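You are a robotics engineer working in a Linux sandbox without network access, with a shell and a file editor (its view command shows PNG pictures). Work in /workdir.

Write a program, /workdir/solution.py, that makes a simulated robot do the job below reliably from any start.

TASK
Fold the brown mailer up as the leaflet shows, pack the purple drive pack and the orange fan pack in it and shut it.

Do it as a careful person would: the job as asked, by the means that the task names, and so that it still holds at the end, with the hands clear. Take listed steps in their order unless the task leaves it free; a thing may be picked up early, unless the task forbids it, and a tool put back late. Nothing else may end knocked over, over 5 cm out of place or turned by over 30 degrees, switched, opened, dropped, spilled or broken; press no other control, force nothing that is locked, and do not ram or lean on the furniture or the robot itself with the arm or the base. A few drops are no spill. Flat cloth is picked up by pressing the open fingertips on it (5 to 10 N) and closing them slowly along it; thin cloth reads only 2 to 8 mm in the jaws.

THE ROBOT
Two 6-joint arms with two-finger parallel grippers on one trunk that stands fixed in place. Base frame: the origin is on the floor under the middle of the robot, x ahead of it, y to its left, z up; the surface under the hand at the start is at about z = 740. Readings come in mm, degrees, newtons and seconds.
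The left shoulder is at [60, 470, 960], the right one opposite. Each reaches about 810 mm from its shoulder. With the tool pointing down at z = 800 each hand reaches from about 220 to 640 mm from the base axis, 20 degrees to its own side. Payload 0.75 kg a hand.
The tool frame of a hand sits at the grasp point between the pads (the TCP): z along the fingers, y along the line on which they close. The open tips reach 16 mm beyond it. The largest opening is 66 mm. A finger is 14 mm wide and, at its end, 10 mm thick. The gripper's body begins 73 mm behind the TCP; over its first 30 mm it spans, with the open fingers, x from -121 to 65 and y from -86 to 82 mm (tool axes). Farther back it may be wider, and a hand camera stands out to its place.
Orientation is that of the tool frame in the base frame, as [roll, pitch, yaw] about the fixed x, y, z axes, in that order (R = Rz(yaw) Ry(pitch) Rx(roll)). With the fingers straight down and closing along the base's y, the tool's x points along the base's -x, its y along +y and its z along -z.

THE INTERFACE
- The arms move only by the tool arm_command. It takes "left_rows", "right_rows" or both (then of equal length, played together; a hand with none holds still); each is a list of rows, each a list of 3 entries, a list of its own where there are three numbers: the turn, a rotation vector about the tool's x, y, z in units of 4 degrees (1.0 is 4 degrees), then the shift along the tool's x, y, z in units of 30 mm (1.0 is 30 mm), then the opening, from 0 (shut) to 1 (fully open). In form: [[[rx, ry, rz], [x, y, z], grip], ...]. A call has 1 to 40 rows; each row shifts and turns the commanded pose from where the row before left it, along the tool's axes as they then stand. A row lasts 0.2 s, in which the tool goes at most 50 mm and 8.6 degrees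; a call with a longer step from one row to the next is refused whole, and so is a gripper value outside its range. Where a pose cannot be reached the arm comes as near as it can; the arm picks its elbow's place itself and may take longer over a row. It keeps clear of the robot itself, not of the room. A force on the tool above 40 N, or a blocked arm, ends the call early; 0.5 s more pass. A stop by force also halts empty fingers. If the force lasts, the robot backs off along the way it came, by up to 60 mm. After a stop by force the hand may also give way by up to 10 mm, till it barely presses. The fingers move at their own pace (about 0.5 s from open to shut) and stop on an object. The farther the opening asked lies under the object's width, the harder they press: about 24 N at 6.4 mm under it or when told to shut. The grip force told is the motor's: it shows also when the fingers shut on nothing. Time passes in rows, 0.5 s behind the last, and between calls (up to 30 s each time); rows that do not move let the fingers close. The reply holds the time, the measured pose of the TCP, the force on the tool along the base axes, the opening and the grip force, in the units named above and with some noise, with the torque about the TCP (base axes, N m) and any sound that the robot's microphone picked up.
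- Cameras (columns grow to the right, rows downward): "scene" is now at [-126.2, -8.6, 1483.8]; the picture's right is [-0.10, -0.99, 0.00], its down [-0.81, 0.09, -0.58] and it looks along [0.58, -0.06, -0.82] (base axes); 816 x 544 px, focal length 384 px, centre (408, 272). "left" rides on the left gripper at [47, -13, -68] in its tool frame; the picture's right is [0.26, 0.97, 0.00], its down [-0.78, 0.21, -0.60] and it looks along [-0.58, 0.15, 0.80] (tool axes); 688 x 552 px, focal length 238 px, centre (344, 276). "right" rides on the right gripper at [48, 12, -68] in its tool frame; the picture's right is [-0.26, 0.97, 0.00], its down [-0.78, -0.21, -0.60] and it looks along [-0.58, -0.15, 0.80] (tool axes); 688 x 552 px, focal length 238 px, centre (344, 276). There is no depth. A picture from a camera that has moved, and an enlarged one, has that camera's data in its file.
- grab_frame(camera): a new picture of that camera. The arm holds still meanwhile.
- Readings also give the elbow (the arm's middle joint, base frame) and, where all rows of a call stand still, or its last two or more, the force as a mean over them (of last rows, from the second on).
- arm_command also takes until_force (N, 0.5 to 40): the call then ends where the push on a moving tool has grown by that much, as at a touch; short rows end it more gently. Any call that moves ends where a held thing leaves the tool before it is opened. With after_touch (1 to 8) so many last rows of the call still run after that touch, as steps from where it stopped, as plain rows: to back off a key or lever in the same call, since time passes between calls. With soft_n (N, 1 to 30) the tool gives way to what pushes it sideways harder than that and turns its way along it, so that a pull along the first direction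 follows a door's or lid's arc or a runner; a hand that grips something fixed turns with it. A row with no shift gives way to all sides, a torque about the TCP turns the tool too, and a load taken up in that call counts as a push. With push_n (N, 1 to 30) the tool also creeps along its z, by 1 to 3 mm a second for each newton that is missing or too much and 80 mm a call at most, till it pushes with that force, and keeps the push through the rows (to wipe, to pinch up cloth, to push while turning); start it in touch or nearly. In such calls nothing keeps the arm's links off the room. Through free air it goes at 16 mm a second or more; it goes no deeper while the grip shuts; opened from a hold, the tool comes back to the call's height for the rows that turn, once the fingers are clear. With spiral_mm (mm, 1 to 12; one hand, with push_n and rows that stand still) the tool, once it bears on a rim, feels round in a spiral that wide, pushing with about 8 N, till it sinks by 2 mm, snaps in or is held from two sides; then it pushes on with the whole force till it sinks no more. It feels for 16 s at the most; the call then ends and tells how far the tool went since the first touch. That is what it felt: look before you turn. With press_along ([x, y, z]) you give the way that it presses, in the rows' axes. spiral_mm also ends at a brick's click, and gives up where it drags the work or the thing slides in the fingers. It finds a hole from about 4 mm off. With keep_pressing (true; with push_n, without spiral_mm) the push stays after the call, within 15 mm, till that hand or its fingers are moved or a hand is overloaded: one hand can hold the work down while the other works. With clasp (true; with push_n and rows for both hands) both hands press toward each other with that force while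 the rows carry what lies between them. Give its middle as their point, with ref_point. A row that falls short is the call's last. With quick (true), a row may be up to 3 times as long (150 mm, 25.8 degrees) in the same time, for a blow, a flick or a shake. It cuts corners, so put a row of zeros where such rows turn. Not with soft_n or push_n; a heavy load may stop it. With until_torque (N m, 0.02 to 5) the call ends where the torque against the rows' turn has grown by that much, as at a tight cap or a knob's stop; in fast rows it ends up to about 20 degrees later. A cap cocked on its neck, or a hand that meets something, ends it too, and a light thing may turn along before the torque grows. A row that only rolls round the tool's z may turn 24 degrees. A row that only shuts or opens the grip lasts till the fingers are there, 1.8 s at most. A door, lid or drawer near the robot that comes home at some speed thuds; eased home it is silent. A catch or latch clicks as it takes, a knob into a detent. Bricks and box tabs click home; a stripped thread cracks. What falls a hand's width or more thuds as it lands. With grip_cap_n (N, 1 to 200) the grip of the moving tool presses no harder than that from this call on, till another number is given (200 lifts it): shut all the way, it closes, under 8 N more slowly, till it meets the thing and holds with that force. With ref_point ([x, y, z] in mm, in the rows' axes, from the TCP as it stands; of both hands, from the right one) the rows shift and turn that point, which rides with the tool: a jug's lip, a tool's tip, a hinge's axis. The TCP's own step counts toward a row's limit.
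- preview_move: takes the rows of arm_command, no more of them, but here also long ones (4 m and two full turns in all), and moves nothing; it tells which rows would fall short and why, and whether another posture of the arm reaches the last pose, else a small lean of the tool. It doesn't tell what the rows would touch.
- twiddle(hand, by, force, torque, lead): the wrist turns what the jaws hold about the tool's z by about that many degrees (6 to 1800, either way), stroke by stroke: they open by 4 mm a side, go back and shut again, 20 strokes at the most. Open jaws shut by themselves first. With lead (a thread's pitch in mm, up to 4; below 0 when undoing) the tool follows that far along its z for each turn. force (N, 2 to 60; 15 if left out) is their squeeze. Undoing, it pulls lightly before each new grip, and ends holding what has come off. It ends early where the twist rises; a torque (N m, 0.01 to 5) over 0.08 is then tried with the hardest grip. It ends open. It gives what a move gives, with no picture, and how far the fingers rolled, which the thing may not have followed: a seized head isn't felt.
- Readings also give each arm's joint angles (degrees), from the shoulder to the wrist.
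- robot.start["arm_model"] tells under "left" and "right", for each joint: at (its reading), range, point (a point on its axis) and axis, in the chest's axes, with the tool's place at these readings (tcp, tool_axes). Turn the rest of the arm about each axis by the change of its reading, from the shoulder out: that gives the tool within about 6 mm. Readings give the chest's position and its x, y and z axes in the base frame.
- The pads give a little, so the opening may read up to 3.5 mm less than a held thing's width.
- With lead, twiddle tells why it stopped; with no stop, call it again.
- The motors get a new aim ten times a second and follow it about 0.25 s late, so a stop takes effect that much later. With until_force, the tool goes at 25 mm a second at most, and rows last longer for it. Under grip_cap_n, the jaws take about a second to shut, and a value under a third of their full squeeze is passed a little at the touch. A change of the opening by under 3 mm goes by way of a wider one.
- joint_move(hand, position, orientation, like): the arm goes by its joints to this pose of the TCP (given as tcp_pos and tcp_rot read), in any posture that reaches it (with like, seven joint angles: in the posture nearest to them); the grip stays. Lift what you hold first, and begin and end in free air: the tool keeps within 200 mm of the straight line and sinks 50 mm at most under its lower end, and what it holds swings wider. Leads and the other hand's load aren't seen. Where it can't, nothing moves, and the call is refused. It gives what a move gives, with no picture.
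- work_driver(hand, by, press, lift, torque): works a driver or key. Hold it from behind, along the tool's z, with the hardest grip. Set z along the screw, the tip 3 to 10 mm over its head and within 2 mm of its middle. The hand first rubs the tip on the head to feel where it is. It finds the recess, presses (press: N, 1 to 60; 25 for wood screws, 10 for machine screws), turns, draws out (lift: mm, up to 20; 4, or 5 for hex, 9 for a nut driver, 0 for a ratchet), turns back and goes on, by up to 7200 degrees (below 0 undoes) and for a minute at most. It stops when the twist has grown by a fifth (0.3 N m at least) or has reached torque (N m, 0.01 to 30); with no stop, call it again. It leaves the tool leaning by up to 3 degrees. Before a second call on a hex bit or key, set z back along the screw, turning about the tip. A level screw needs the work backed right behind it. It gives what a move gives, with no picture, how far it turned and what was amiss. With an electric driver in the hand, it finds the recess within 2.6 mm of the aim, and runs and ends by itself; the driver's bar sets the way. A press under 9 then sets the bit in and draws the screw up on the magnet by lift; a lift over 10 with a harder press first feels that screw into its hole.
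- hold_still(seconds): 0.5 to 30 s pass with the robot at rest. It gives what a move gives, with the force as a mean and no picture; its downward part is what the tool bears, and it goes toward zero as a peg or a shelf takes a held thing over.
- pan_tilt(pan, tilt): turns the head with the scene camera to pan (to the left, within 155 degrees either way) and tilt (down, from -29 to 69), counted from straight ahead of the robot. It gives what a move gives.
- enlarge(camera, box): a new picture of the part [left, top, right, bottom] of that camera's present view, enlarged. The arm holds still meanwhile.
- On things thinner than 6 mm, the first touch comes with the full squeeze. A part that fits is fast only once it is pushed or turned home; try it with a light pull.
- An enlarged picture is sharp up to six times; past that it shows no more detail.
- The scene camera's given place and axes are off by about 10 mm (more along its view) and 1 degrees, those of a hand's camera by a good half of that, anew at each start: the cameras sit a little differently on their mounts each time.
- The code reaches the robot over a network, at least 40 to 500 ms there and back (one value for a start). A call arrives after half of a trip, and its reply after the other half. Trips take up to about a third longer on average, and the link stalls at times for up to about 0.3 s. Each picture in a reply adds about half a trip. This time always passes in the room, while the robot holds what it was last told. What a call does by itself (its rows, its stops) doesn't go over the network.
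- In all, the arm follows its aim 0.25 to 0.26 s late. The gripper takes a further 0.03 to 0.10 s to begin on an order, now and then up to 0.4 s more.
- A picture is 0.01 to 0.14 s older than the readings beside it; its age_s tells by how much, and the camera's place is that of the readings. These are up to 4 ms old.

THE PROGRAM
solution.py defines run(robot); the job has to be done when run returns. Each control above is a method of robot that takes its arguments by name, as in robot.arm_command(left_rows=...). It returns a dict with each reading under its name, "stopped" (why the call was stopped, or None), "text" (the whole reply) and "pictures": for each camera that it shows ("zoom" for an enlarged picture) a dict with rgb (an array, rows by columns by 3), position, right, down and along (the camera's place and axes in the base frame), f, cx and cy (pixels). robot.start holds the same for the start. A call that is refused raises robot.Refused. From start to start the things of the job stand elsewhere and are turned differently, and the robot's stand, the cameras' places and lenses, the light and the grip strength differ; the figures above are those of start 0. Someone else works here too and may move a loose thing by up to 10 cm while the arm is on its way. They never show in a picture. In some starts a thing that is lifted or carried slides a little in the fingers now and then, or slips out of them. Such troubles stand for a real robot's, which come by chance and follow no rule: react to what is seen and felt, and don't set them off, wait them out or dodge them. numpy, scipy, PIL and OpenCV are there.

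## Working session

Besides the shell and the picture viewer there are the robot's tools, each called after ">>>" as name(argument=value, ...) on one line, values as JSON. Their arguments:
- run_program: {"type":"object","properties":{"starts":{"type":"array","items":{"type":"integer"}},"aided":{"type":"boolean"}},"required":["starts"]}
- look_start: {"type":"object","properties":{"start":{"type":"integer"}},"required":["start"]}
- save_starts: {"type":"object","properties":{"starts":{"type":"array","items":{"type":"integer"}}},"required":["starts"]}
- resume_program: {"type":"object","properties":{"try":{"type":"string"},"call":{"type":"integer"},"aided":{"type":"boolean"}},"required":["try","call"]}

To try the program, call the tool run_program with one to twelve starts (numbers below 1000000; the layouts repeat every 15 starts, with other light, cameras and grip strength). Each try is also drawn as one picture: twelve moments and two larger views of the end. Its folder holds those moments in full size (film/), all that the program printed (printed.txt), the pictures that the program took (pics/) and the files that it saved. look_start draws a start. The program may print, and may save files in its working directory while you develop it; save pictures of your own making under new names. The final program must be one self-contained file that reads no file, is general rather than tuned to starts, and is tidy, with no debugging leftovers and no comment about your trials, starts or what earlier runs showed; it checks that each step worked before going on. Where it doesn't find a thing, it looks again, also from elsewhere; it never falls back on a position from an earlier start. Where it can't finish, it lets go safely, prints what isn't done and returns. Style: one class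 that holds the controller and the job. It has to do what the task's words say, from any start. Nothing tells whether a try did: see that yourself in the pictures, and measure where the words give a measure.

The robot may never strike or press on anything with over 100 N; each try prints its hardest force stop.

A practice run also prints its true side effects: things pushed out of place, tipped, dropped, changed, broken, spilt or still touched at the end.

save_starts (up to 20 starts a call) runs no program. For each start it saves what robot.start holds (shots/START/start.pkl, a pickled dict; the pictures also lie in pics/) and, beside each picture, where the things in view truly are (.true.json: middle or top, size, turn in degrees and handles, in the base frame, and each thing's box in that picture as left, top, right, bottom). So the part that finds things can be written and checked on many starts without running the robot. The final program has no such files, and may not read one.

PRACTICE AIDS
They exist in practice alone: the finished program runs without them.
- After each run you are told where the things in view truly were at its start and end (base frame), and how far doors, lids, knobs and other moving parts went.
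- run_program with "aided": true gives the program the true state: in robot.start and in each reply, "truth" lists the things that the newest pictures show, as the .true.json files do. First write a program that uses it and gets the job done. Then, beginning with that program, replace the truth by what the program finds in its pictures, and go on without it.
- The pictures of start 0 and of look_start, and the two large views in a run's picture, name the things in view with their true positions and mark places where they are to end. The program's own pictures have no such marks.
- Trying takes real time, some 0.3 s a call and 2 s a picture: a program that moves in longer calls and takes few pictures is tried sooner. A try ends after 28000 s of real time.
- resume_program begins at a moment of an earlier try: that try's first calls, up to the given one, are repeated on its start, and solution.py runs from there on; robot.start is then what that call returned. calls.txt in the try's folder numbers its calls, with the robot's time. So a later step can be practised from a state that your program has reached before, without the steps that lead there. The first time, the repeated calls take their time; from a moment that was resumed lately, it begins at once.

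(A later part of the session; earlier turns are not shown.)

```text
start 33: the program ran to its end; ended at 1566 s after 493 calls; force stops 0; side effects: none; picture: runs/056_start33/film.png
truly, at the start (base frame, mm): brown mailer middle [366.0, -50.0, 741.0], turned -93.0 degrees; purple drive pack middle [660.0, 277.0, 748.0], turned 158.0 degrees; brown mailer inside top [370.0, -50.0, 742.0], turned -93.0 degrees; orange fan pack middle [354.0, -324.0, 748.0], turned 33.0 degrees; brown mailer right outer wall middle [359.0, -174.0, 741.0], turned to -0.0 degrees (shut 90.0, open 0.0); brown mailer right front ear middle [285.0, -160.0, 741.0], turned to -0.0 degrees (shut 90.0, open 0.0); brown mailer right wall top middle [357.0, -204.0, 741.0], turned to -0.0 degrees (shut 90.0, open 0.0); brown mailer right inner wall middle [355.0, -234.0, 741.0], turned to -0.0 degrees (shut 90.0, open 0.0); brown mailer front wall middle [290.0, -46.0, 741.0], turned to 0.0 degrees (shut 90.0, open 0.0); brown mailer right back ear middle [434.0, -169.0, 741.0], turned to 0.0 degrees (shut 90.0, open 0.0); brown mailer back wall middle [442.0, -55.0, 741.0], turned to -0.0 degrees (shut 90.0, open 0.0); black adapter pack middle [475.0, -244.0, 748.0], turned -115.0 degrees; brown mailer right lid wing middle [512.0, -167.0, 741.0], turned to 0.0 degrees (shut 90.0, open 0.0); brown mailer lid middle [518.0, -59.0, 741.0], turned to -0.0 degrees (shut 90.0, open 0.0); brown mailer left front ear middle [298.0, 68.0, 741.0], turned to -0.0 degrees (shut 90.0, open 0.0); brown mailer left outer wall middle [373.0, 74.0, 741.0], turned to -0.0 degrees (shut 90.0, open 0.0)
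truly, at the end (base frame, mm): brown mailer middle [414.0, -33.0, 741.0], turned -97.0 degrees; purple drive pack middle [421.0, -5.0, 750.0], turned 84.0 degrees; brown mailer inside top [418.0, -34.0, 742.0], turned -97.0 degrees; orange fan pack middle [416.0, -90.0, 750.0], turned 174.0 degrees; thumb nut middle [436.0, -477.0, 766.0], turned -90.0 degrees; thumb nut middle [436.0, -513.0, 766.0], turned -90.0 degrees; blue processor pack middle [479.0, -361.0, 748.0], turned -91.0 degrees; green memory pack middle [430.0, 268.0, 748.0], turned 29.0 degrees; thumb nut middle [436.0, -549.0, 766.0], turned -90.0 degrees; thumb nut middle [436.0, -585.0, 766.0], turned -90.0 degrees; black adapter pack middle [475.0, -244.0, 748.0], turned -115.0 degrees; white fan plug middle [528.0, -490.0, 758.0], turned -90.0 degrees; brown mailer right wall top middle [403.0, -127.0, 797.0], turned to 88.1 degrees (shut 90.0, open 0.0); brown mailer right outer wall middle [402.0, -129.0, 769.0], turned to 89.5 degrees (shut 90.0, open 0.0); brown mailer right front ear middle [373.0, -123.0, 769.0], turned to 89.4 degrees (shut 90.0, open 0.0); brown mailer right inner wall middle [403.0, -124.0, 770.0], turned to 91.1 degrees (shut 90.0, open 0.0)
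truly, parts that move: brown mailer right outer wall turns from 90 (shut) to 0 (open) degrees: -0 at the start, -0.1 to 90.1 on the way, 89.5 at the end; brown mailer right front ear turns from 90 (shut) to 0 (open) degrees: -0 at the start, -21.6 to 141.2 on the way, 89.4 at the end; brown mailer right wall top turns from 90 (shut) to 0 (open) degrees: -0 at the start, -0.1 to 89.8 on the way, 88.1 at the end; brown mailer right inner wall turns from 90 (shut) to 0 (open) degrees: -0 at the start, -0 to 109.6 on the way, 91.1 at the end; brown mailer front wall turns from 90 (shut) to 0 (open) degrees: 0 at the start, 0 to 146.7 on the way, 85.8 at the end; brown mailer right back ear turns from 90 (shut) to 0 (open) degrees: 0 at the start, -13.4 to 160.5 on the way, 89.4 at the end; brown mailer back wall turns from 90 (shut) to 0 (open) degrees: -0 at the start, -0.1 to 147.1 on the way, 91.4 at the end; brown mailer right lid wing turns from 90 (shut) to 0 (open) degrees: 0 at the start, -22.8 to 158.9 on the way, 94.1 at the end
The mailer is folded, packed and shut.

start 34: the program ran to its end; ended at 1571 s after 527 calls; force stops 0; side effects: none; picture: runs/056_start34/film.png
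truly, at the start (base frame, mm): brown mailer middle [321.0, 50.0, 741.0], turned -59.0 degrees; purple drive pack middle [455.0, 234.0, 750.0], turned -167.0 degrees; brown mailer inside top [324.0, 52.0, 742.0], turned -59.0 degrees; orange fan pack middle [280.0, -191.0, 748.0], turned 160.0 degrees; brown mailer left lid wing middle [397.0, 221.0, 741.0], turned to -0.0 degrees (shut 90.0, open 0.0); brown mailer left back ear middle [327.0, 187.0, 741.0], turned to 0.0 degrees (shut 90.0, open 0.0); brown mailer back wall middle [387.0, 89.0, 741.0], turned to -0.0 degrees (shut 90.0, open 0.0); brown mailer lid middle [451.0, 128.0, 741.0], turned to -0.0 degrees (shut 90.0, open 0.0); brown mailer left outer wall middle [257.0, 157.0, 741.0], turned to 0.0 degrees (shut 90.0, open 0.0); brown mailer right front ear middle [315.0, -86.0, 741.0], turned to -0.0 degrees (shut 90.0, open 0.0); brown mailer tuck flap middle [514.0, 165.0, 741.0], turned to -0.0 degrees (shut 90.0, open 0.0); brown mailer left wall top middle [242.0, 183.0, 741.0], turned to -0.0 degrees (shut 90.0, open 0.0); brown mailer right wall top middle [399.0, -82.0, 741.0], turned to -0.0 degrees (shut 90.0, open 0.0); brown mailer right outer wall middle [384.0, -56.0, 741.0], turned to -0.0 degrees (shut 90.0, open 0.0); brown mailer right inner wall middle [415.0, -108.0, 741.0], turned to -0.0 degrees (shut 90.0, open 0.0); brown mailer left inner wall middle [227.0, 209.0, 741.0], turned to -0.0 degrees (shut 90.0, open 0.0)
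truly, at the end (base frame, mm): brown mailer middle [353.0, 46.0, 741.0], turned -92.0 degrees; purple drive pack middle [358.0, 76.0, 750.0], turned 89.0 degrees; brown mailer inside top [357.0, 46.0, 742.0], turned -92.0 degrees; orange fan pack middle [357.0, -10.0, 750.0], turned -86.0 degrees; thumb nut middle [336.0, -427.0, 766.0], turned -90.0 degrees; thumb nut middle [336.0, -463.0, 766.0], turned -90.0 degrees; thumb nut middle [336.0, -499.0, 766.0], turned -90.0 degrees; white fan plug middle [428.0, -440.0, 758.0], turned -90.0 degrees; blue processor pack middle [364.0, -303.0, 748.0], turned -116.0 degrees; green memory pack middle [265.0, 310.0, 748.0], turned 2.0 degrees; thumb nut middle [336.0, -535.0, 766.0], turned -90.0 degrees; fan lead middle [496.0, -465.0, 759.0]; finned heatsink middle [436.0, -555.0, 758.0], turned -94.0 degrees; new processor middle [336.0, -592.0, 758.0], turned -87.0 degrees; brown mailer left wall top middle [356.0, 140.0, 797.0], turned to 94.1 degrees (shut 90.0, open 0.0); brown mailer left outer wall middle [356.0, 142.0, 769.0], turned to 89.5 degrees (shut 90.0, open 0.0)
truly, parts that move: brown mailer left lid wing turns from 90 (shut) to 0 (open) degrees: -0 at the start, -24.9 to 156.4 on the way, 93 at the end; brown mailer left back ear turns from 90 (shut) to 0 (open) degrees: 0 at the start, -14.1 to 159.5 on the way, 89.4 at the end; brown mailer back wall turns from 90 (shut) to 0 (open) degrees: -0 at the start, -0 to 147.4 on the way, 91.4 at the end; brown mailer lid turns from 90 (shut) to 0 (open) degrees: -0 at the start, -44.5 to 91.2 on the way, 90.5 at the end; brown mailer left outer wall turns from 90 (shut) to 0 (open) degrees: 0 at the start, -0.1 to 90 on the way, 89.5 at the end; brown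 mailer right front ear turns from 90 (shut) to 0 (open) degrees: -0 at the start, -21.1 to 139.5 on the way, 89.4 at the end; brown mailer tuck flap turns from 90 (shut) to 0 (open) degrees: -0 at the start, -0 to 118.9 on the way, 88.9 at the end; brown mailer left wall top turns from 90 (shut) to 0 (open) degrees: -0 at the start, -0.1 to 96.3 on the way, 94.1 at the end
The mailer is folded, packed and shut.

start 35: the program ran to its end; ended at 1379 s after 475 calls; force stops 0; side effects: none; picture: runs/056_start35/film.png
truly, at the start (base frame, mm): brown mailer middle [344.0, 103.0, 741.0], turned -113.0 degrees; purple drive pack middle [586.0, 373.0, 748.0], turned -157.0 degrees; brown mailer inside top [348.0, 101.0, 742.0], turned -113.0 degrees; orange fan pack middle [306.0, -236.0, 748.0], turned -116.0 degrees; brown mailer right back ear middle [369.0, -31.0, 741.0], turned to 0.0 degrees (shut 90.0, open 0.0); brown mailer right outer wall middle [296.0, -11.0, 741.0], turned to -0.0 degrees (shut 90.0, open 0.0); brown mailer right wall top middle [284.0, -39.0, 741.0], turned to -0.0 degrees (shut 90.0, open 0.0); brown mailer right inner wall middle [273.0, -67.0, 741.0], turned to -0.0 degrees (shut 90.0, open 0.0); brown mailer right lid wing middle [443.0, -56.0, 741.0], turned to 0.0 degrees (shut 90.0, open 0.0); black adapter pack middle [389.0, -163.0, 748.0], turned -81.0 degrees; brown mailer back wall middle [415.0, 73.0, 741.0], turned to -0.0 degrees (shut 90.0, open 0.0); brown mailer right front ear middle [231.0, 27.0, 741.0], turned to -0.0 degrees (shut 90.0, open 0.0); brown mailer lid middle [484.0, 44.0, 741.0], turned to -0.0 degrees (shut 90.0, open 0.0); green memory pack middle [338.0, 344.0,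 748.0], turned 12.0 degrees; brown mailer left inner wall middle [415.0, 272.0, 741.0], turned to -0.0 degrees (shut 90.0, open 0.0); brown mailer front wall middle [274.0, 133.0, 741.0], turned to 0.0 degrees (shut 90.0, open 0.0)
truly, at the end (base frame, mm): brown mailer middle [370.0, 92.0, 741.0], turned -95.0 degrees; purple drive pack middle [377.0, 122.0, 750.0], turned 85.0 degrees; brown mailer inside top [374.0, 92.0, 742.0], turned -95.0 degrees; orange fan pack middle [372.0, 36.0, 750.0], turned -3.0 degrees; thumb nut middle [386.0, -377.0, 766.0], turned -90.0 degrees; thumb nut middle [386.0, -413.0, 766.0], turned -90.0 degrees; thumb nut middle [386.0, -449.0, 766.0], turned -90.0 degrees; green memory pack middle [338.0, 344.0, 748.0], turned 12.0 degrees; thumb nut middle [386.0, -485.0, 766.0], turned -90.0 degrees; white fan plug middle [478.0, -390.0, 758.0], turned -90.0 degrees; blue processor pack middle [384.0, -258.0, 748.0], turned -92.0 degrees; brown mailer left wall top middle [379.0, 186.0, 797.0], turned to 90.4 degrees (shut 90.0, open 0.0); new processor middle [386.0, -542.0, 758.0], turned -87.0 degrees; brown mailer left front ear middle [350.0, 188.0, 769.0], turned to 89.4 degrees (shut 90.0, open 0.0); brown mailer left outer wall middle [379.0, 188.0, 769.0], turned to 89.5 degrees (shut 90.0, open 0.0); brown mailer left lid wing middle [378.0, 178.0, 775.0], turned to 92.8 degrees (shut 90.0, open 0.0)
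truly, parts that move: brown mailer right back ear turns from 90 (shut) to 0 (open) degrees: 0 at the start, -1.2 to 156.8 on the way, 89.4 at the end; brown mailer right outer wall turns from 90 (shut) to 0 (open) degrees: -0 at the start, -0.1 to 90.1 on the way, 89.5 at the end; brown mailer right wall top turns from 90 (shut) to 0 (open) degrees: -0 at the start, -0 to 99.9 on the way, 92.8 at the end; brown mailer right inner wall turns from 90 (shut) to 0 (open) degrees: -0 at the start, -0 to 107.5 on the way, 86.5 at the end; brown mailer right lid wing turns from 90 (shut) to 0 (open) degrees: 0 at the start, -10.9 to 155.3 on the way, 92.3 at the end; brown mailer back wall turns from 90 (shut) to 0 (open) degrees: -0 at the start, -0.1 to 146.6 on the way, 91.3 at the end; brown mailer right front ear turns from 90 (shut) to 0 (open) degrees: -0 at the start, -17.9 to 139.5 on the way, 89.4 at the end; brown mailer lid turns from 90 (shut) to 0 (open) degrees: -0 at the start, -43.5 to 91.3 on the way, 90.7 at the end
The mailer is folded, packed and shut.

start 36: the program ran to its end; ended at 1429 s after 495 calls; force stops 0; side effects: none; picture: runs/056_start36/film.png
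truly, at the start (base frame, mm): brown mailer middle [340.0, 1.0, 741.0], turned -106.0 degrees; purple drive pack middle [576.0, 233.0, 748.0], turned -84.0 degrees; brown mailer inside top [344.0, -1.0, 742.0], turned -106.0 degrees; orange fan pack middle [273.0, -220.0, 750.0], turned 67.0 degrees; brown mailer left front ear middle [300.0, 131.0, 741.0], turned to -0.0 degrees (shut 90.0, open 0.0); brown mailer left outer wall middle [375.0, 120.0, 741.0], turned to -0.0 degrees (shut 90.0, open 0.0); brown mailer left wall top middle [383.0, 149.0, 741.0], turned to -0.0 degrees (shut 90.0, open 0.0); brown mailer left inner wall middle [391.0, 177.0, 741.0], turned to -0.0 degrees (shut 90.0, open 0.0); brown mailer front wall middle [267.0, 22.0, 741.0], turned to 0.0 degrees (shut 90.0, open 0.0); brown mailer left back ear middle [444.0, 89.0, 741.0], turned to 0.0 degrees (shut 90.0, open 0.0); brown mailer right outer wall middle [305.0, -118.0, 741.0], turned to -0.0 degrees (shut 90.0, open 0.0); brown mailer right wall top middle [296.0, -148.0, 741.0], turned to -0.0 degrees (shut 90.0, open 0.0); brown mailer right back ear middle [379.0, -130.0, 741.0], turned to 0.0 degrees (shut 90.0, open 0.0); brown mailer right inner wall middle [288.0, -176.0, 741.0], turned to -0.0 degrees (shut 90.0, open 0.0); brown mailer back wall middle [413.0, -21.0, 741.0], turned to -0.0 degrees (shut 90.0, open 0.0); brown mailer right front ear middle [236.0, -88.0, 741.0], turned to -0.0 degrees (shut 90.0, open 0.0)
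truly, at the end (base frame, mm): brown mailer middle [350.0, 52.0, 741.0], turned -95.0 degrees; purple drive pack middle [357.0, 80.0, 750.0], turned -95.0 degrees; brown mailer inside top [354.0, 52.0, 742.0], turned -95.0 degrees; orange fan pack middle [355.0, -4.0, 750.0], turned -92.0 degrees; thumb nut middle [386.0, -427.0, 766.0], turned -90.0 degrees; thumb nut middle [386.0, -463.0, 766.0], turned -90.0 degrees; thumb nut middle [386.0, -499.0, 766.0], turned -90.0 degrees; green memory pack middle [393.0, 349.0, 748.0], turned 2.0 degrees; blue processor pack middle [346.0, -318.0, 748.0], turned -65.0 degrees; thumb nut middle [386.0, -535.0, 766.0], turned -90.0 degrees; white fan plug middle [478.0, -440.0, 758.0], turned -90.0 degrees; black adapter pack middle [411.0, -230.0, 748.0], turned -73.0 degrees; brown mailer left wall top middle [359.0, 145.0, 797.0], turned to 89.2 degrees (shut 90.0, open 0.0); new processor middle [386.0, -592.0, 758.0], turned -87.0 degrees; brown mailer left outer wall middle [359.0, 148.0, 769.0], turned to 89.5 degrees (shut 90.0, open 0.0); brown mailer left lid wing middle [357.0, 138.0, 775.0], turned to 92.6 degrees (shut 90.0, open 0.0)
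truly, parts that move: brown mailer left front ear turns from 90 (shut) to 0 (open) degrees: -0 at the start, -22.6 to 142.1 on the way, 89.4 at the end; brown mailer left outer wall turns from 90 (shut) to 0 (open) degrees: -0 at the start, -0 to 90.6 on the way, 89.5 at the end; brown mailer left wall top turns from 90 (shut) to 0 (open) degrees: -0 at the start, -0 to 91.1 on the way, 89.2 at the end; brown mailer left inner wall turns from 90 (shut) to 0 (open) degrees: -0 at the start, -0 to 109 on the way, 90 at the end; brown mailer front wall turns from 90 (shut) to 0 (open) degrees: 0 at the start, 0 to 147 on the way, 86.1 at the end; brown mailer left back ear turns from 90 (shut) to 0 (open) degrees: 0 at the start, -8.4 to 163.7 on the way, 89.4 at the end; brown mailer right outer wall turns from 90 (shut) to 0 (open) degrees: -0 at the start, -0 to 90.6 on the way, 89.5 at the end; brown mailer right wall top turns from 90 (shut) to 0 (open) degrees: -0 at the start, -0 to 99.4 on the way, 94.5 at the end
The mailer is folded, packed and shut.

start 37: the program ran to its end; ended at 1476 s after 494 calls; force stops 0; side effects: none; picture: runs/056_start37/film.png
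truly, at the start (base frame, mm): brown mailer middle [402.0, -7.0, 741.0], turned -124.0 degrees; purple drive pack middle [572.0, 236.0, 748.0], turned 92.0 degrees; brown mailer inside top [406.0, -9.0, 742.0], turned -124.0 degrees; orange fan pack middle [345.0, -281.0, 748.0], turned 27.0 degrees; brown mailer right wall top middle [316.0, -134.0, 741.0], turned to -0.0 degrees (shut 90.0, open 0.0); brown mailer right inner wall middle [299.0, -159.0, 741.0], turned to -0.0 degrees (shut 90.0, open 0.0); brown mailer right outer wall middle [333.0, -109.0, 741.0], turned to -0.0 degrees (shut 90.0, open 0.0); brown mailer right back ear middle [400.0, -143.0, 741.0], turned to 0.0 degrees (shut 90.0, open 0.0); brown mailer right front ear middle [276.0, -59.0, 741.0], turned to -0.0 degrees (shut 90.0, open 0.0); brown mailer right lid wing middle [468.0, -182.0, 741.0], turned to 0.0 degrees (shut 90.0, open 0.0); brown mailer back wall middle [466.0, -50.0, 741.0], turned to -0.0 degrees (shut 90.0, open 0.0); brown mailer front wall middle [339.0, 36.0, 741.0], turned to 0.0 degrees (shut 90.0, open 0.0); brown mailer lid middle [528.0, -92.0, 741.0], turned to -0.0 degrees (shut 90.0, open 0.0); blue processor pack middle [440.0, -363.0, 748.0], turned -69.0 degrees; brown mailer tuck flap middle [588.0, -132.0, 741.0], turned to -0.0 degrees (shut 90.0, open 0.0); brown mailer left back ear middle [528.0, 46.0, 741.0], turned to 0.0 degrees (shut 90.0, open 0.0)
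truly, at the end (base frame, mm): brown mailer middle [408.0, -17.0, 741.0], turned -98.0 degrees; purple drive pack middle [416.0, 11.0, 750.0], turned 82.0 degrees; brown mailer inside top [412.0, -17.0, 742.0], turned -98.0 degrees; orange fan pack middle [410.0, -71.0, 750.0], turned 172.0 degrees; thumb nut middle [436.0, -477.0, 766.0], turned -90.0 degrees; blue processor pack middle [440.0, -363.0, 748.0], turned -69.0 degrees; thumb nut middle [436.0, -513.0, 766.0], turned -90.0 degrees; green memory pack middle [406.0, 272.0, 748.0], turned 20.0 degrees; thumb nut middle [436.0, -549.0, 766.0], turned -90.0 degrees; thumb nut middle [436.0, -585.0, 766.0], turned -90.0 degrees; white fan plug middle [528.0, -490.0, 758.0], turned -90.0 degrees; brown mailer right wall top middle [395.0, -110.0, 797.0], turned to 94.4 degrees (shut 90.0, open 0.0); brown mailer right outer wall middle [394.0, -112.0, 769.0], turned to 89.5 degrees (shut 90.0, open 0.0); brown mailer right front ear middle [366.0, -105.0, 768.0], turned to 89.4 degrees (shut 90.0, open 0.0); brown mailer right inner wall middle [395.0, -107.0, 769.0], turned to 84.9 degrees (shut 90.0, open 0.0); new processor middle [436.0, -642.0, 758.0], turned -87.0 degrees
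truly, parts that move: brown mailer right wall top turns from 90 (shut) to 0 (open) degrees: -0 at the start, -0.1 to 100.3 on the way, 94.4 at the end; brown mailer right inner wall turns from 90 (shut) to 0 (open) degrees: -0 at the start, -0.1 to 108.5 on the way, 84.9 at the end; brown mailer right outer wall turns from 90 (shut) to 0 (open) degrees: -0 at the start, -0 to 90.3 on the way, 89.5 at the end; brown mailer right back ear turns from 90 (shut) to 0 (open) degrees: 0 at the start, -11.8 to 161.6 on the way, 89.4 at the end; brown mailer right front ear turns from 90 (shut) to 0 (open) degrees: -0 at the start, -21.3 to 139 on the way, 89.4 at the end; brown mailer right lid wing turns from 90 (shut) to 0 (open) degrees: 0 at the start, -22.2 to 156.3 on the way, 128.1 at the end; brown mailer back wall turns from 90 (shut) to 0 (open) degrees: -0 at the start, -0 to 146.3 on the way, 91.4 at the end; brown mailer front wall turns from 90 (shut) to 0 (open) degrees: 0 at the start, 0 to 146.7 on the way, 87.3 at the end
The mailer is folded, packed and shut.

start 39: the program ran to its end; ended at 1465 s after 474 calls; force stops 0; side effects: none; picture: runs/056_start39/film.png
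truly, at the start (base frame, mm): brown mailer middle [379.0, 54.0, 741.0], turned -112.0 degrees; purple drive pack middle [608.0, 269.0, 748.0], turned 136.0 degrees; brown mailer inside top [383.0, 52.0, 742.0], turned -112.0 degrees; orange fan pack middle [353.0, -251.0, 748.0], turned -55.0 degrees; brown mailer left front ear middle [354.0, 188.0, 741.0], turned to -0.0 degrees (shut 90.0, open 0.0); brown mailer front wall middle [309.0, 83.0, 741.0], turned to 0.0 degrees (shut 90.0, open 0.0); brown mailer right wall top middle [320.0, -89.0, 741.0], turned to -0.0 degrees (shut 90.0, open 0.0); brown mailer right inner wall middle [309.0, -116.0, 741.0], turned to -0.0 degrees (shut 90.0, open 0.0); brown mailer right outer wall middle [332.0, -61.0, 741.0], turned to -0.0 degrees (shut 90.0, open 0.0); brown mailer right front ear middle [266.0, -24.0, 741.0], turned to -0.0 degrees (shut 90.0, open 0.0); brown mailer left outer wall middle [426.0, 168.0, 741.0], turned to -0.0 degrees (shut 90.0, open 0.0); brown mailer left wall top middle [438.0, 196.0, 741.0], turned to -0.0 degrees (shut 90.0, open 0.0); brown mailer right back ear middle [404.0, -81.0, 741.0], turned to 0.0 degrees (shut 90.0, open 0.0); brown mailer left inner wall middle [449.0, 224.0, 741.0], turned to -0.0 degrees (shut 90.0, open 0.0); brown mailer left back ear middle [492.0, 131.0, 741.0], turned to 0.0 degrees (shut 90.0, open 0.0); brown mailer back wall middle [450.0, 24.0, 741.0], turned to -0.0 degrees (shut 90.0, open 0.0)
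truly, at the end (base frame, mm): brown mailer middle [406.0, 31.0, 741.0], turned -92.0 degrees; purple drive pack middle [411.0, 59.0, 750.0], turned 88.0 degrees; brown mailer inside top [410.0, 31.0, 742.0], turned -92.0 degrees; orange fan pack middle [411.0, -23.0, 750.0], turned 91.0 degrees; thumb nut middle [436.0, -377.0, 766.0], turned -90.0 degrees; thumb nut middle [436.0, -413.0, 766.0], turned -90.0 degrees; thumb nut middle [436.0, -449.0, 766.0], turned -90.0 degrees; thumb nut middle [436.0, -485.0, 766.0], turned -90.0 degrees; green memory pack middle [447.0, 370.0, 748.0], turned 33.0 degrees; new processor middle [436.0, -542.0, 758.0], turned -87.0 degrees; white fan plug middle [528.0, -390.0, 758.0], turned -90.0 degrees; finned heatsink middle [536.0, -505.0, 758.0], turned -94.0 degrees; blue processor pack middle [477.0, -211.0, 748.0], turned -106.0 degrees; brown mailer left wall top middle [409.0, 124.0, 797.0], turned to 92.1 degrees (shut 90.0, open 0.0); brown mailer left front ear middle [379.0, 125.0, 769.0], turned to 89.4 degrees (shut 90.0, open 0.0); brown mailer left outer wall middle [409.0, 127.0, 769.0], turned to 89.5 degrees (shut 90.0, open 0.0)
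truly, parts that move: brown mailer left front ear turns from 90 (shut) to 0 (open) degrees: -0 at the start, -19.7 to 141.9 on the way, 89.4 at the end; brown mailer front wall turns from 90 (shut) to 0 (open) degrees: 0 at the start, 0 to 146.1 on the way, 85.3 at the end; brown mailer right wall top turns from 90 (shut) to 0 (open) degrees: -0 at the start, -0 to 91 on the way, 88.4 at the end; brown mailer right inner wall turns from 90 (shut) to 0 (open) degrees: -0 at the start, -0 to 109.6 on the way, 90.9 at the end; brown mailer right outer wall turns from 90 (shut) to 0 (open) degrees: -0 at the start, -0 to 90.4 on the way, 89.5 at the end; brown mailer right front ear turns from 90 (shut) to 0 (open) degrees: -0 at the start, -19.7 to 142.1 on the way, 89.4 at the end; brown mailer left outer wall turns from 90 (shut) to 0 (open) degrees: -0 at the start, -0 to 90.4 on the way, 89.5 at the end; brown mailer left wall top turns from 90 (shut) to 0 (open) degrees: -0 at the start, -0 to 94.9 on the way, 92.1 at the end
The mailer is folded, packed and shut.

start 41: the program ran to its end; ended at 1114 s after 408 calls; force stops 0; side effects: none; picture: runs/056_start41/film.png
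truly, at the start (base frame, mm): brown mailer middle [353.0, -73.0, 741.0], turned -62.0 degrees; purple drive pack middle [462.0, 273.0, 748.0], turned 13.0 degrees; brown mailer inside top [357.0, -72.0, 742.0], turned -62.0 degrees; orange fan pack middle [295.0, -309.0, 748.0], turned 138.0 degrees; brown mailer left lid wing middle [438.0, 93.0, 741.0], turned to 0.0 degrees (shut 90.0, open 0.0); brown mailer left back ear middle [366.0, 63.0, 741.0], turned to 0.0 degrees (shut 90.0, open 0.0); brown mailer left inner wall middle [268.0, 90.0, 741.0], turned to -0.0 degrees (shut 90.0, open 0.0); brown mailer left wall top middle [282.0, 63.0, 741.0], turned to -0.0 degrees (shut 90.0, open 0.0); brown mailer left outer wall middle [296.0, 36.0, 741.0], turned to -0.0 degrees (shut 90.0, open 0.0); green memory pack middle [310.0, 275.0, 748.0], turned -4.0 degrees; brown mailer lid middle [488.0, -3.0, 741.0], turned to -0.0 degrees (shut 90.0, open 0.0); brown mailer back wall middle [421.0, -38.0, 741.0], turned to -0.0 degrees (shut 90.0, open 0.0); brown mailer tuck flap middle [552.0, 30.0, 741.0], turned to -0.0 degrees (shut 90.0, open 0.0); brown mailer right front ear middle [340.0, -209.0, 741.0], turned to -0.0 degrees (shut 90.0, open 0.0); brown mailer right outer wall middle [411.0, -183.0, 741.0], turned to -0.0 degrees (shut 90.0, open 0.0); brown mailer right wall top middle [425.0, -210.0, 741.0], turned to -0.0 degrees (shut 90.0, open 0.0)
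truly, at the end (base frame, mm): brown mailer middle [359.0, -14.0, 741.0], turned -89.0 degrees; purple drive pack middle [462.0, 273.0, 748.0], turned 13.0 degrees; brown mailer inside top [363.0, -14.0, 742.0], turned -89.0 degrees; orange fan pack middle [372.0, -72.0, 750.0], turned -79.0 degrees; thumb nut middle [386.0, -477.0, 766.0], turned -90.0 degrees; thumb nut middle [386.0, -513.0, 766.0], turned -90.0 degrees; blue processor pack middle [419.0, -332.0, 748.0], turned -97.0 degrees; green memory pack middle [310.0, 275.0, 748.0], turned -4.0 degrees; thumb nut middle [386.0, -549.0, 766.0], turned -90.0 degrees; white fan plug middle [478.0, -490.0, 758.0], turned -90.0 degrees; thumb nut middle [386.0, -585.0, 766.0], turned -90.0 degrees; brown mailer right lid wing middle [429.0, -120.0, 842.0], turned to -0.2 degrees (shut 90.0, open 0.0); fan lead middle [547.0, -514.0, 759.0]; brown mailer left lid wing middle [425.0, 96.0, 842.0], turned to -0.4 degrees (shut 90.0, open 0.0); brown mailer right wall top middle [361.0, -107.0, 797.0], turned to 92.6 degrees (shut 90.0, open 0.0); new processor middle [386.0, -642.0, 758.0], turned -87.0 degrees
truly, parts that move: brown mailer left lid wing turns from 90 (shut) to 0 (open) degrees: 0 at the start, -6.2 to 0.3 on the way, -0.4 at the end; brown mailer left back ear turns from 90 (shut) to 0 (open) degrees: 0 at the start, -1.2 to 159.2 on the way, 89.4 at the end; brown mailer left inner wall turns from 90 (shut) to 0 (open) degrees: -0 at the start, -0 to 108.8 on the way, 84.5 at the end; brown mailer left wall top turns from 90 (shut) to 0 (open) degrees: -0 at the start, -0 to 99 on the way, 94.8 at the end; brown mailer left outer wall turns from 90 (shut) to 0 (open) degrees: -0 at the start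, -0 to 89.9 on the way, 89.5 at the end; brown mailer lid turns from 90 (shut) to 0 (open) degrees: -0 at the start, -42.2 to 8.1 on the way, -18.7 at the end; brown mailer back wall turns from 90 (shut) to 0 (open) degrees: -0 at the start, -0.1 to 145.4 on the way, 88.2 at the end; brown mailer tuck flap turns from 90 (shut) to 0 (open) degrees: -0 at the start, -0 to 0.2 on the way, 0.1 at the end
Not done: packing; folding the wings and the tuck; shutting the lid. Stopped because the orange pack does not lie in its place in the mailer.

start 43: the program ran to its end; ended at 1581 s after 517 calls; force stops 0; side effects: none; picture: runs/056_start43/film.png
truly, at the start (base frame, mm): brown mailer middle [289.0, -82.0, 741.0], turned -104.0 degrees; purple drive pack middle [450.0, 155.0, 748.0], turned -42.0 degrees; brown mailer inside top [293.0, -83.0, 742.0], turned -104.0 degrees; orange fan pack middle [286.0, -350.0, 748.0], turned 83.0 degrees; brown mailer left inner wall middle [333.0, 96.0, 741.0], turned to -0.0 degrees (shut 90.0, open 0.0); brown mailer left wall top middle [326.0, 67.0, 741.0], turned to -0.0 degrees (shut 90.0, open 0.0); brown mailer left outer wall middle [319.0, 38.0, 741.0], turned to -0.0 degrees (shut 90.0, open 0.0); blue processor pack middle [369.0, -345.0, 748.0], turned -98.0 degrees; brown mailer left back ear middle [389.0, 11.0, 741.0], turned to 0.0 degrees (shut 90.0, open 0.0); brown mailer left front ear middle [244.0, 47.0, 741.0], turned to -0.0 degrees (shut 90.0, open 0.0); brown mailer right lid wing middle [411.0, -224.0, 741.0], turned to 0.0 degrees (shut 90.0, open 0.0); brown mailer right back ear middle [334.0, -211.0, 741.0], turned to 0.0 degrees (shut 90.0, open 0.0); brown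 mailer right inner wall middle [245.0, -261.0, 741.0], turned to -0.0 degrees (shut 90.0, open 0.0); brown mailer left lid wing middle [463.0, -14.0, 741.0], turned to 0.0 degrees (shut 90.0, open 0.0); brown mailer right wall top middle [252.0, -232.0, 741.0], turned to -0.0 degrees (shut 90.0, open 0.0); green memory pack middle [366.0, 254.0, 748.0], turned 4.0 degrees
truly, at the end (base frame, mm): brown mailer middle [350.0, -18.0, 741.0], turned -97.0 degrees; purple drive pack middle [359.0, 12.0, 750.0], turned -97.0 degrees; brown mailer inside top [354.0, -19.0, 742.0], turned -97.0 degrees; orange fan pack middle [351.0, -71.0, 750.0], turned -98.0 degrees; blue processor pack middle [369.0, -345.0, 748.0], turned -98.0 degrees; thumb nut middle [336.0, -527.0, 766.0], turned -90.0 degrees; thumb nut middle [336.0, -563.0, 766.0], turned -90.0 degrees; green memory pack middle [366.0, 254.0, 748.0], turned 4.0 degrees; white fan plug middle [428.0, -540.0, 758.0], turned -90.0 degrees; thumb nut middle [336.0, -599.0, 766.0], turned -90.0 degrees; black adapter pack middle [538.0, -321.0, 748.0], turned -91.0 degrees; thumb nut middle [336.0, -635.0, 766.0], turned -90.0 degrees; fan lead middle [496.0, -565.0, 759.0]; brown mailer right wall top middle [338.0, -111.0, 797.0], turned to 94.4 degrees (shut 90.0, open 0.0); brown mailer right outer wall middle [338.0, -113.0, 769.0], turned to 89.5 degrees (shut 90.0, open 0.0); brown mailer right inner wall middle [338.0, -108.0, 769.0], turned to 84.8 degrees (shut 90.0, open 0.0)
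truly, parts that move: brown mailer left inner wall turns from 90 (shut) to 0 (open) degrees: -0 at the start, -0 to 107.8 on the way, 85.7 at the end; brown mailer left wall top turns from 90 (shut) to 0 (open) degrees: -0 at the start, -0 to 95.8 on the way, 93.6 at the end; brown mailer left outer wall turns from 90 (shut) to 0 (open) degrees: -0 at the start, -0 to 90.4 on the way, 89.5 at the end; brown mailer left back ear turns from 90 (shut) to 0 (open) degrees: 0 at the start, -1.3 to 160 on the way, 89.4 at the end; brown mailer left front ear turns from 90 (shut) to 0 (open) degrees: -0 at the start, -21.4 to 142.3 on the way, 89.4 at the end; brown mailer right lid wing turns from 90 (shut) to 0 (open) degrees: 0 at the start, -22.3 to 156.6 on the way, 93.3 at the end; brown mailer right back ear turns from 90 (shut) to 0 (open) degrees: 0 at the start, -14 to 162.8 on the way, 89.4 at the end; brown mailer right inner wall turns from 90 (shut) to 0 (open) degrees: -0 at the start, -0 to 107.8 on the way, 84.8 at the end
The mailer is folded, packed and shut.

start 44: the program ran to its end; ended at 814 s after 290 calls; force stops 1, the hardest at 40 N; side effects: none; picture: runs/056_start44/film.png
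truly, at the start (base frame, mm): brown mailer middle [291.0, 47.0, 741.0], turned -126.0 degrees; purple drive pack middle [486.0, 275.0, 748.0], turned -27.0 degrees; brown mailer inside top [294.0, 45.0, 742.0], turned -126.0 degrees; orange fan pack middle [272.0, -300.0, 748.0], turned -11.0 degrees; brown mailer right lid wing middle [351.0, -130.0, 741.0], turned to 0.0 degrees (shut 90.0, open 0.0); brown mailer right back ear middle [284.0, -89.0, 741.0], turned to 0.0 degrees (shut 90.0, open 0.0); brown mailer lid middle [414.0, -42.0, 741.0], turned to -0.0 degrees (shut 90.0, open 0.0); brown mailer back wall middle [353.0, 2.0, 741.0], turned to -0.0 degrees (shut 90.0, open 0.0); brown mailer right outer wall middle [218.0, -53.0, 741.0], turned to -0.0 degrees (shut 90.0, open 0.0); brown mailer right wall top middle [200.0, -77.0, 741.0], turned to -0.0 degrees (shut 90.0, open 0.0); brown mailer tuck flap middle [472.0, -85.0, 741.0], turned to -0.0 degrees (shut 90.0, open 0.0); brown mailer right inner wall middle [183.0, -101.0, 741.0], turned to -0.0 degrees (shut 90.0, open 0.0); blue processor pack middle [368.0, -323.0, 748.0], turned -97.0 degrees; brown mailer left outer wall middle [364.0, 147.0, 741.0], turned to -0.0 degrees (shut 90.0, open 0.0); brown mailer left front ear middle [298.0, 184.0, 741.0], turned to -0.0 degrees (shut 90.0, open 0.0); brown mailer left wall top middle [382.0, 172.0, 741.0], turned to -0.0 degrees (shut 90.0, open 0.0)
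truly, at the end (base frame, mm): brown mailer middle [306.0, 10.0, 770.0], turned -96.0 degrees; purple drive pack middle [486.0, 275.0, 748.0], turned -27.0 degrees; orange fan pack middle [272.0, -300.0, 748.0], turned -11.0 degrees; thumb nut middle [336.0, -427.0, 766.0], turned -90.0 degrees; thumb nut middle [336.0, -463.0, 766.0], turned -90.0 degrees; thumb nut middle [336.0, -499.0, 766.0], turned -90.0 degrees; white fan plug middle [428.0, -440.0, 758.0], turned -90.0 degrees; blue processor pack middle [368.0, -323.0, 748.0], turned -97.0 degrees; thumb nut middle [336.0, -535.0, 766.0], turned -90.0 degrees; green memory pack middle [266.0, 266.0, 748.0], turned 31.0 degrees; fan lead middle [496.0, -464.0, 759.0]; brown mailer left inner wall middle [328.0, 192.0, 772.0], turned to 0.9 degrees (shut 90.0, open 0.0); finned heatsink middle [436.0, -555.0, 758.0], turned -94.0 degrees; new processor middle [336.0, -592.0, 758.0], turned -87.0 degrees; brown mailer right inner wall middle [286.0, -173.0, 771.0], turned to 0.9 degrees (shut 90.0, open 0.0); brown mailer left front ear middle [291.0, 126.0, 824.0], turned to -16.1 degrees (shut 90.0, open 0.0)
truly, parts that move: brown mailer right lid wing turns from 90 (shut) to 0 (open) degrees: 0 at the start, 0 to 0.3 on the way, 0.2 at the end; brown mailer right back ear turns from 90 (shut) to 0 (open) degrees: 0 at the start, -0.1 to 0.3 on the way, 0.2 at the end; brown mailer lid turns from 90 (shut) to 0 (open) degrees: -0 at the start, -0.1 to 63.7 on the way, 28.7 at the end; brown mailer back wall turns from 90 (shut) to 0 (open) degrees: -0 at the start, -0 to 75.2 on the way, 37 at the end; brown mailer right outer wall turns from 90 (shut) to 0 (open) degrees: -0 at the start, -0 to 0.4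 on the way, 0.4 at the end; brown mailer right wall top turns from 90 (shut) to 0 (open) degrees: -0 at the start, -0.1 to 0.8 on the way, 0.8 at the end; brown mailer tuck flap turns from 90 (shut) to 0 (open) degrees: -0 at the start, -1.4 to 0.2 on the way, -1.3 at the end; brown mailer right inner wall turns from 90 (shut) to 0 (open) degrees: -0 at the start, -0 to 1 on the way, 0.9 at the end
Not done: raising the front and back walls; folding in the ears; latching the side walls; packing; folding the wings and the tuck; shutting the lid. Stopped because the mailer does not look as it should.
```

```bash
cd /workdir; ls; wc -l src/*.py
```

```text
dev
pics
runs
shots
solution.py
src
start0
  117 src/a_head.py
   37 src/b_kin.py
   74 src/c_model.py
  202 src/d_vision.py
  216 src/e_find.py
  265 src/f_move.py
   41 src/g_job.py
  175 src/g_plan.py
  239 src/h_fold.py
  156 src/h_pack.py
   98 src/i_shut.py
   86 src/j_work.py
    4 src/z_run.py
 1710 total
```

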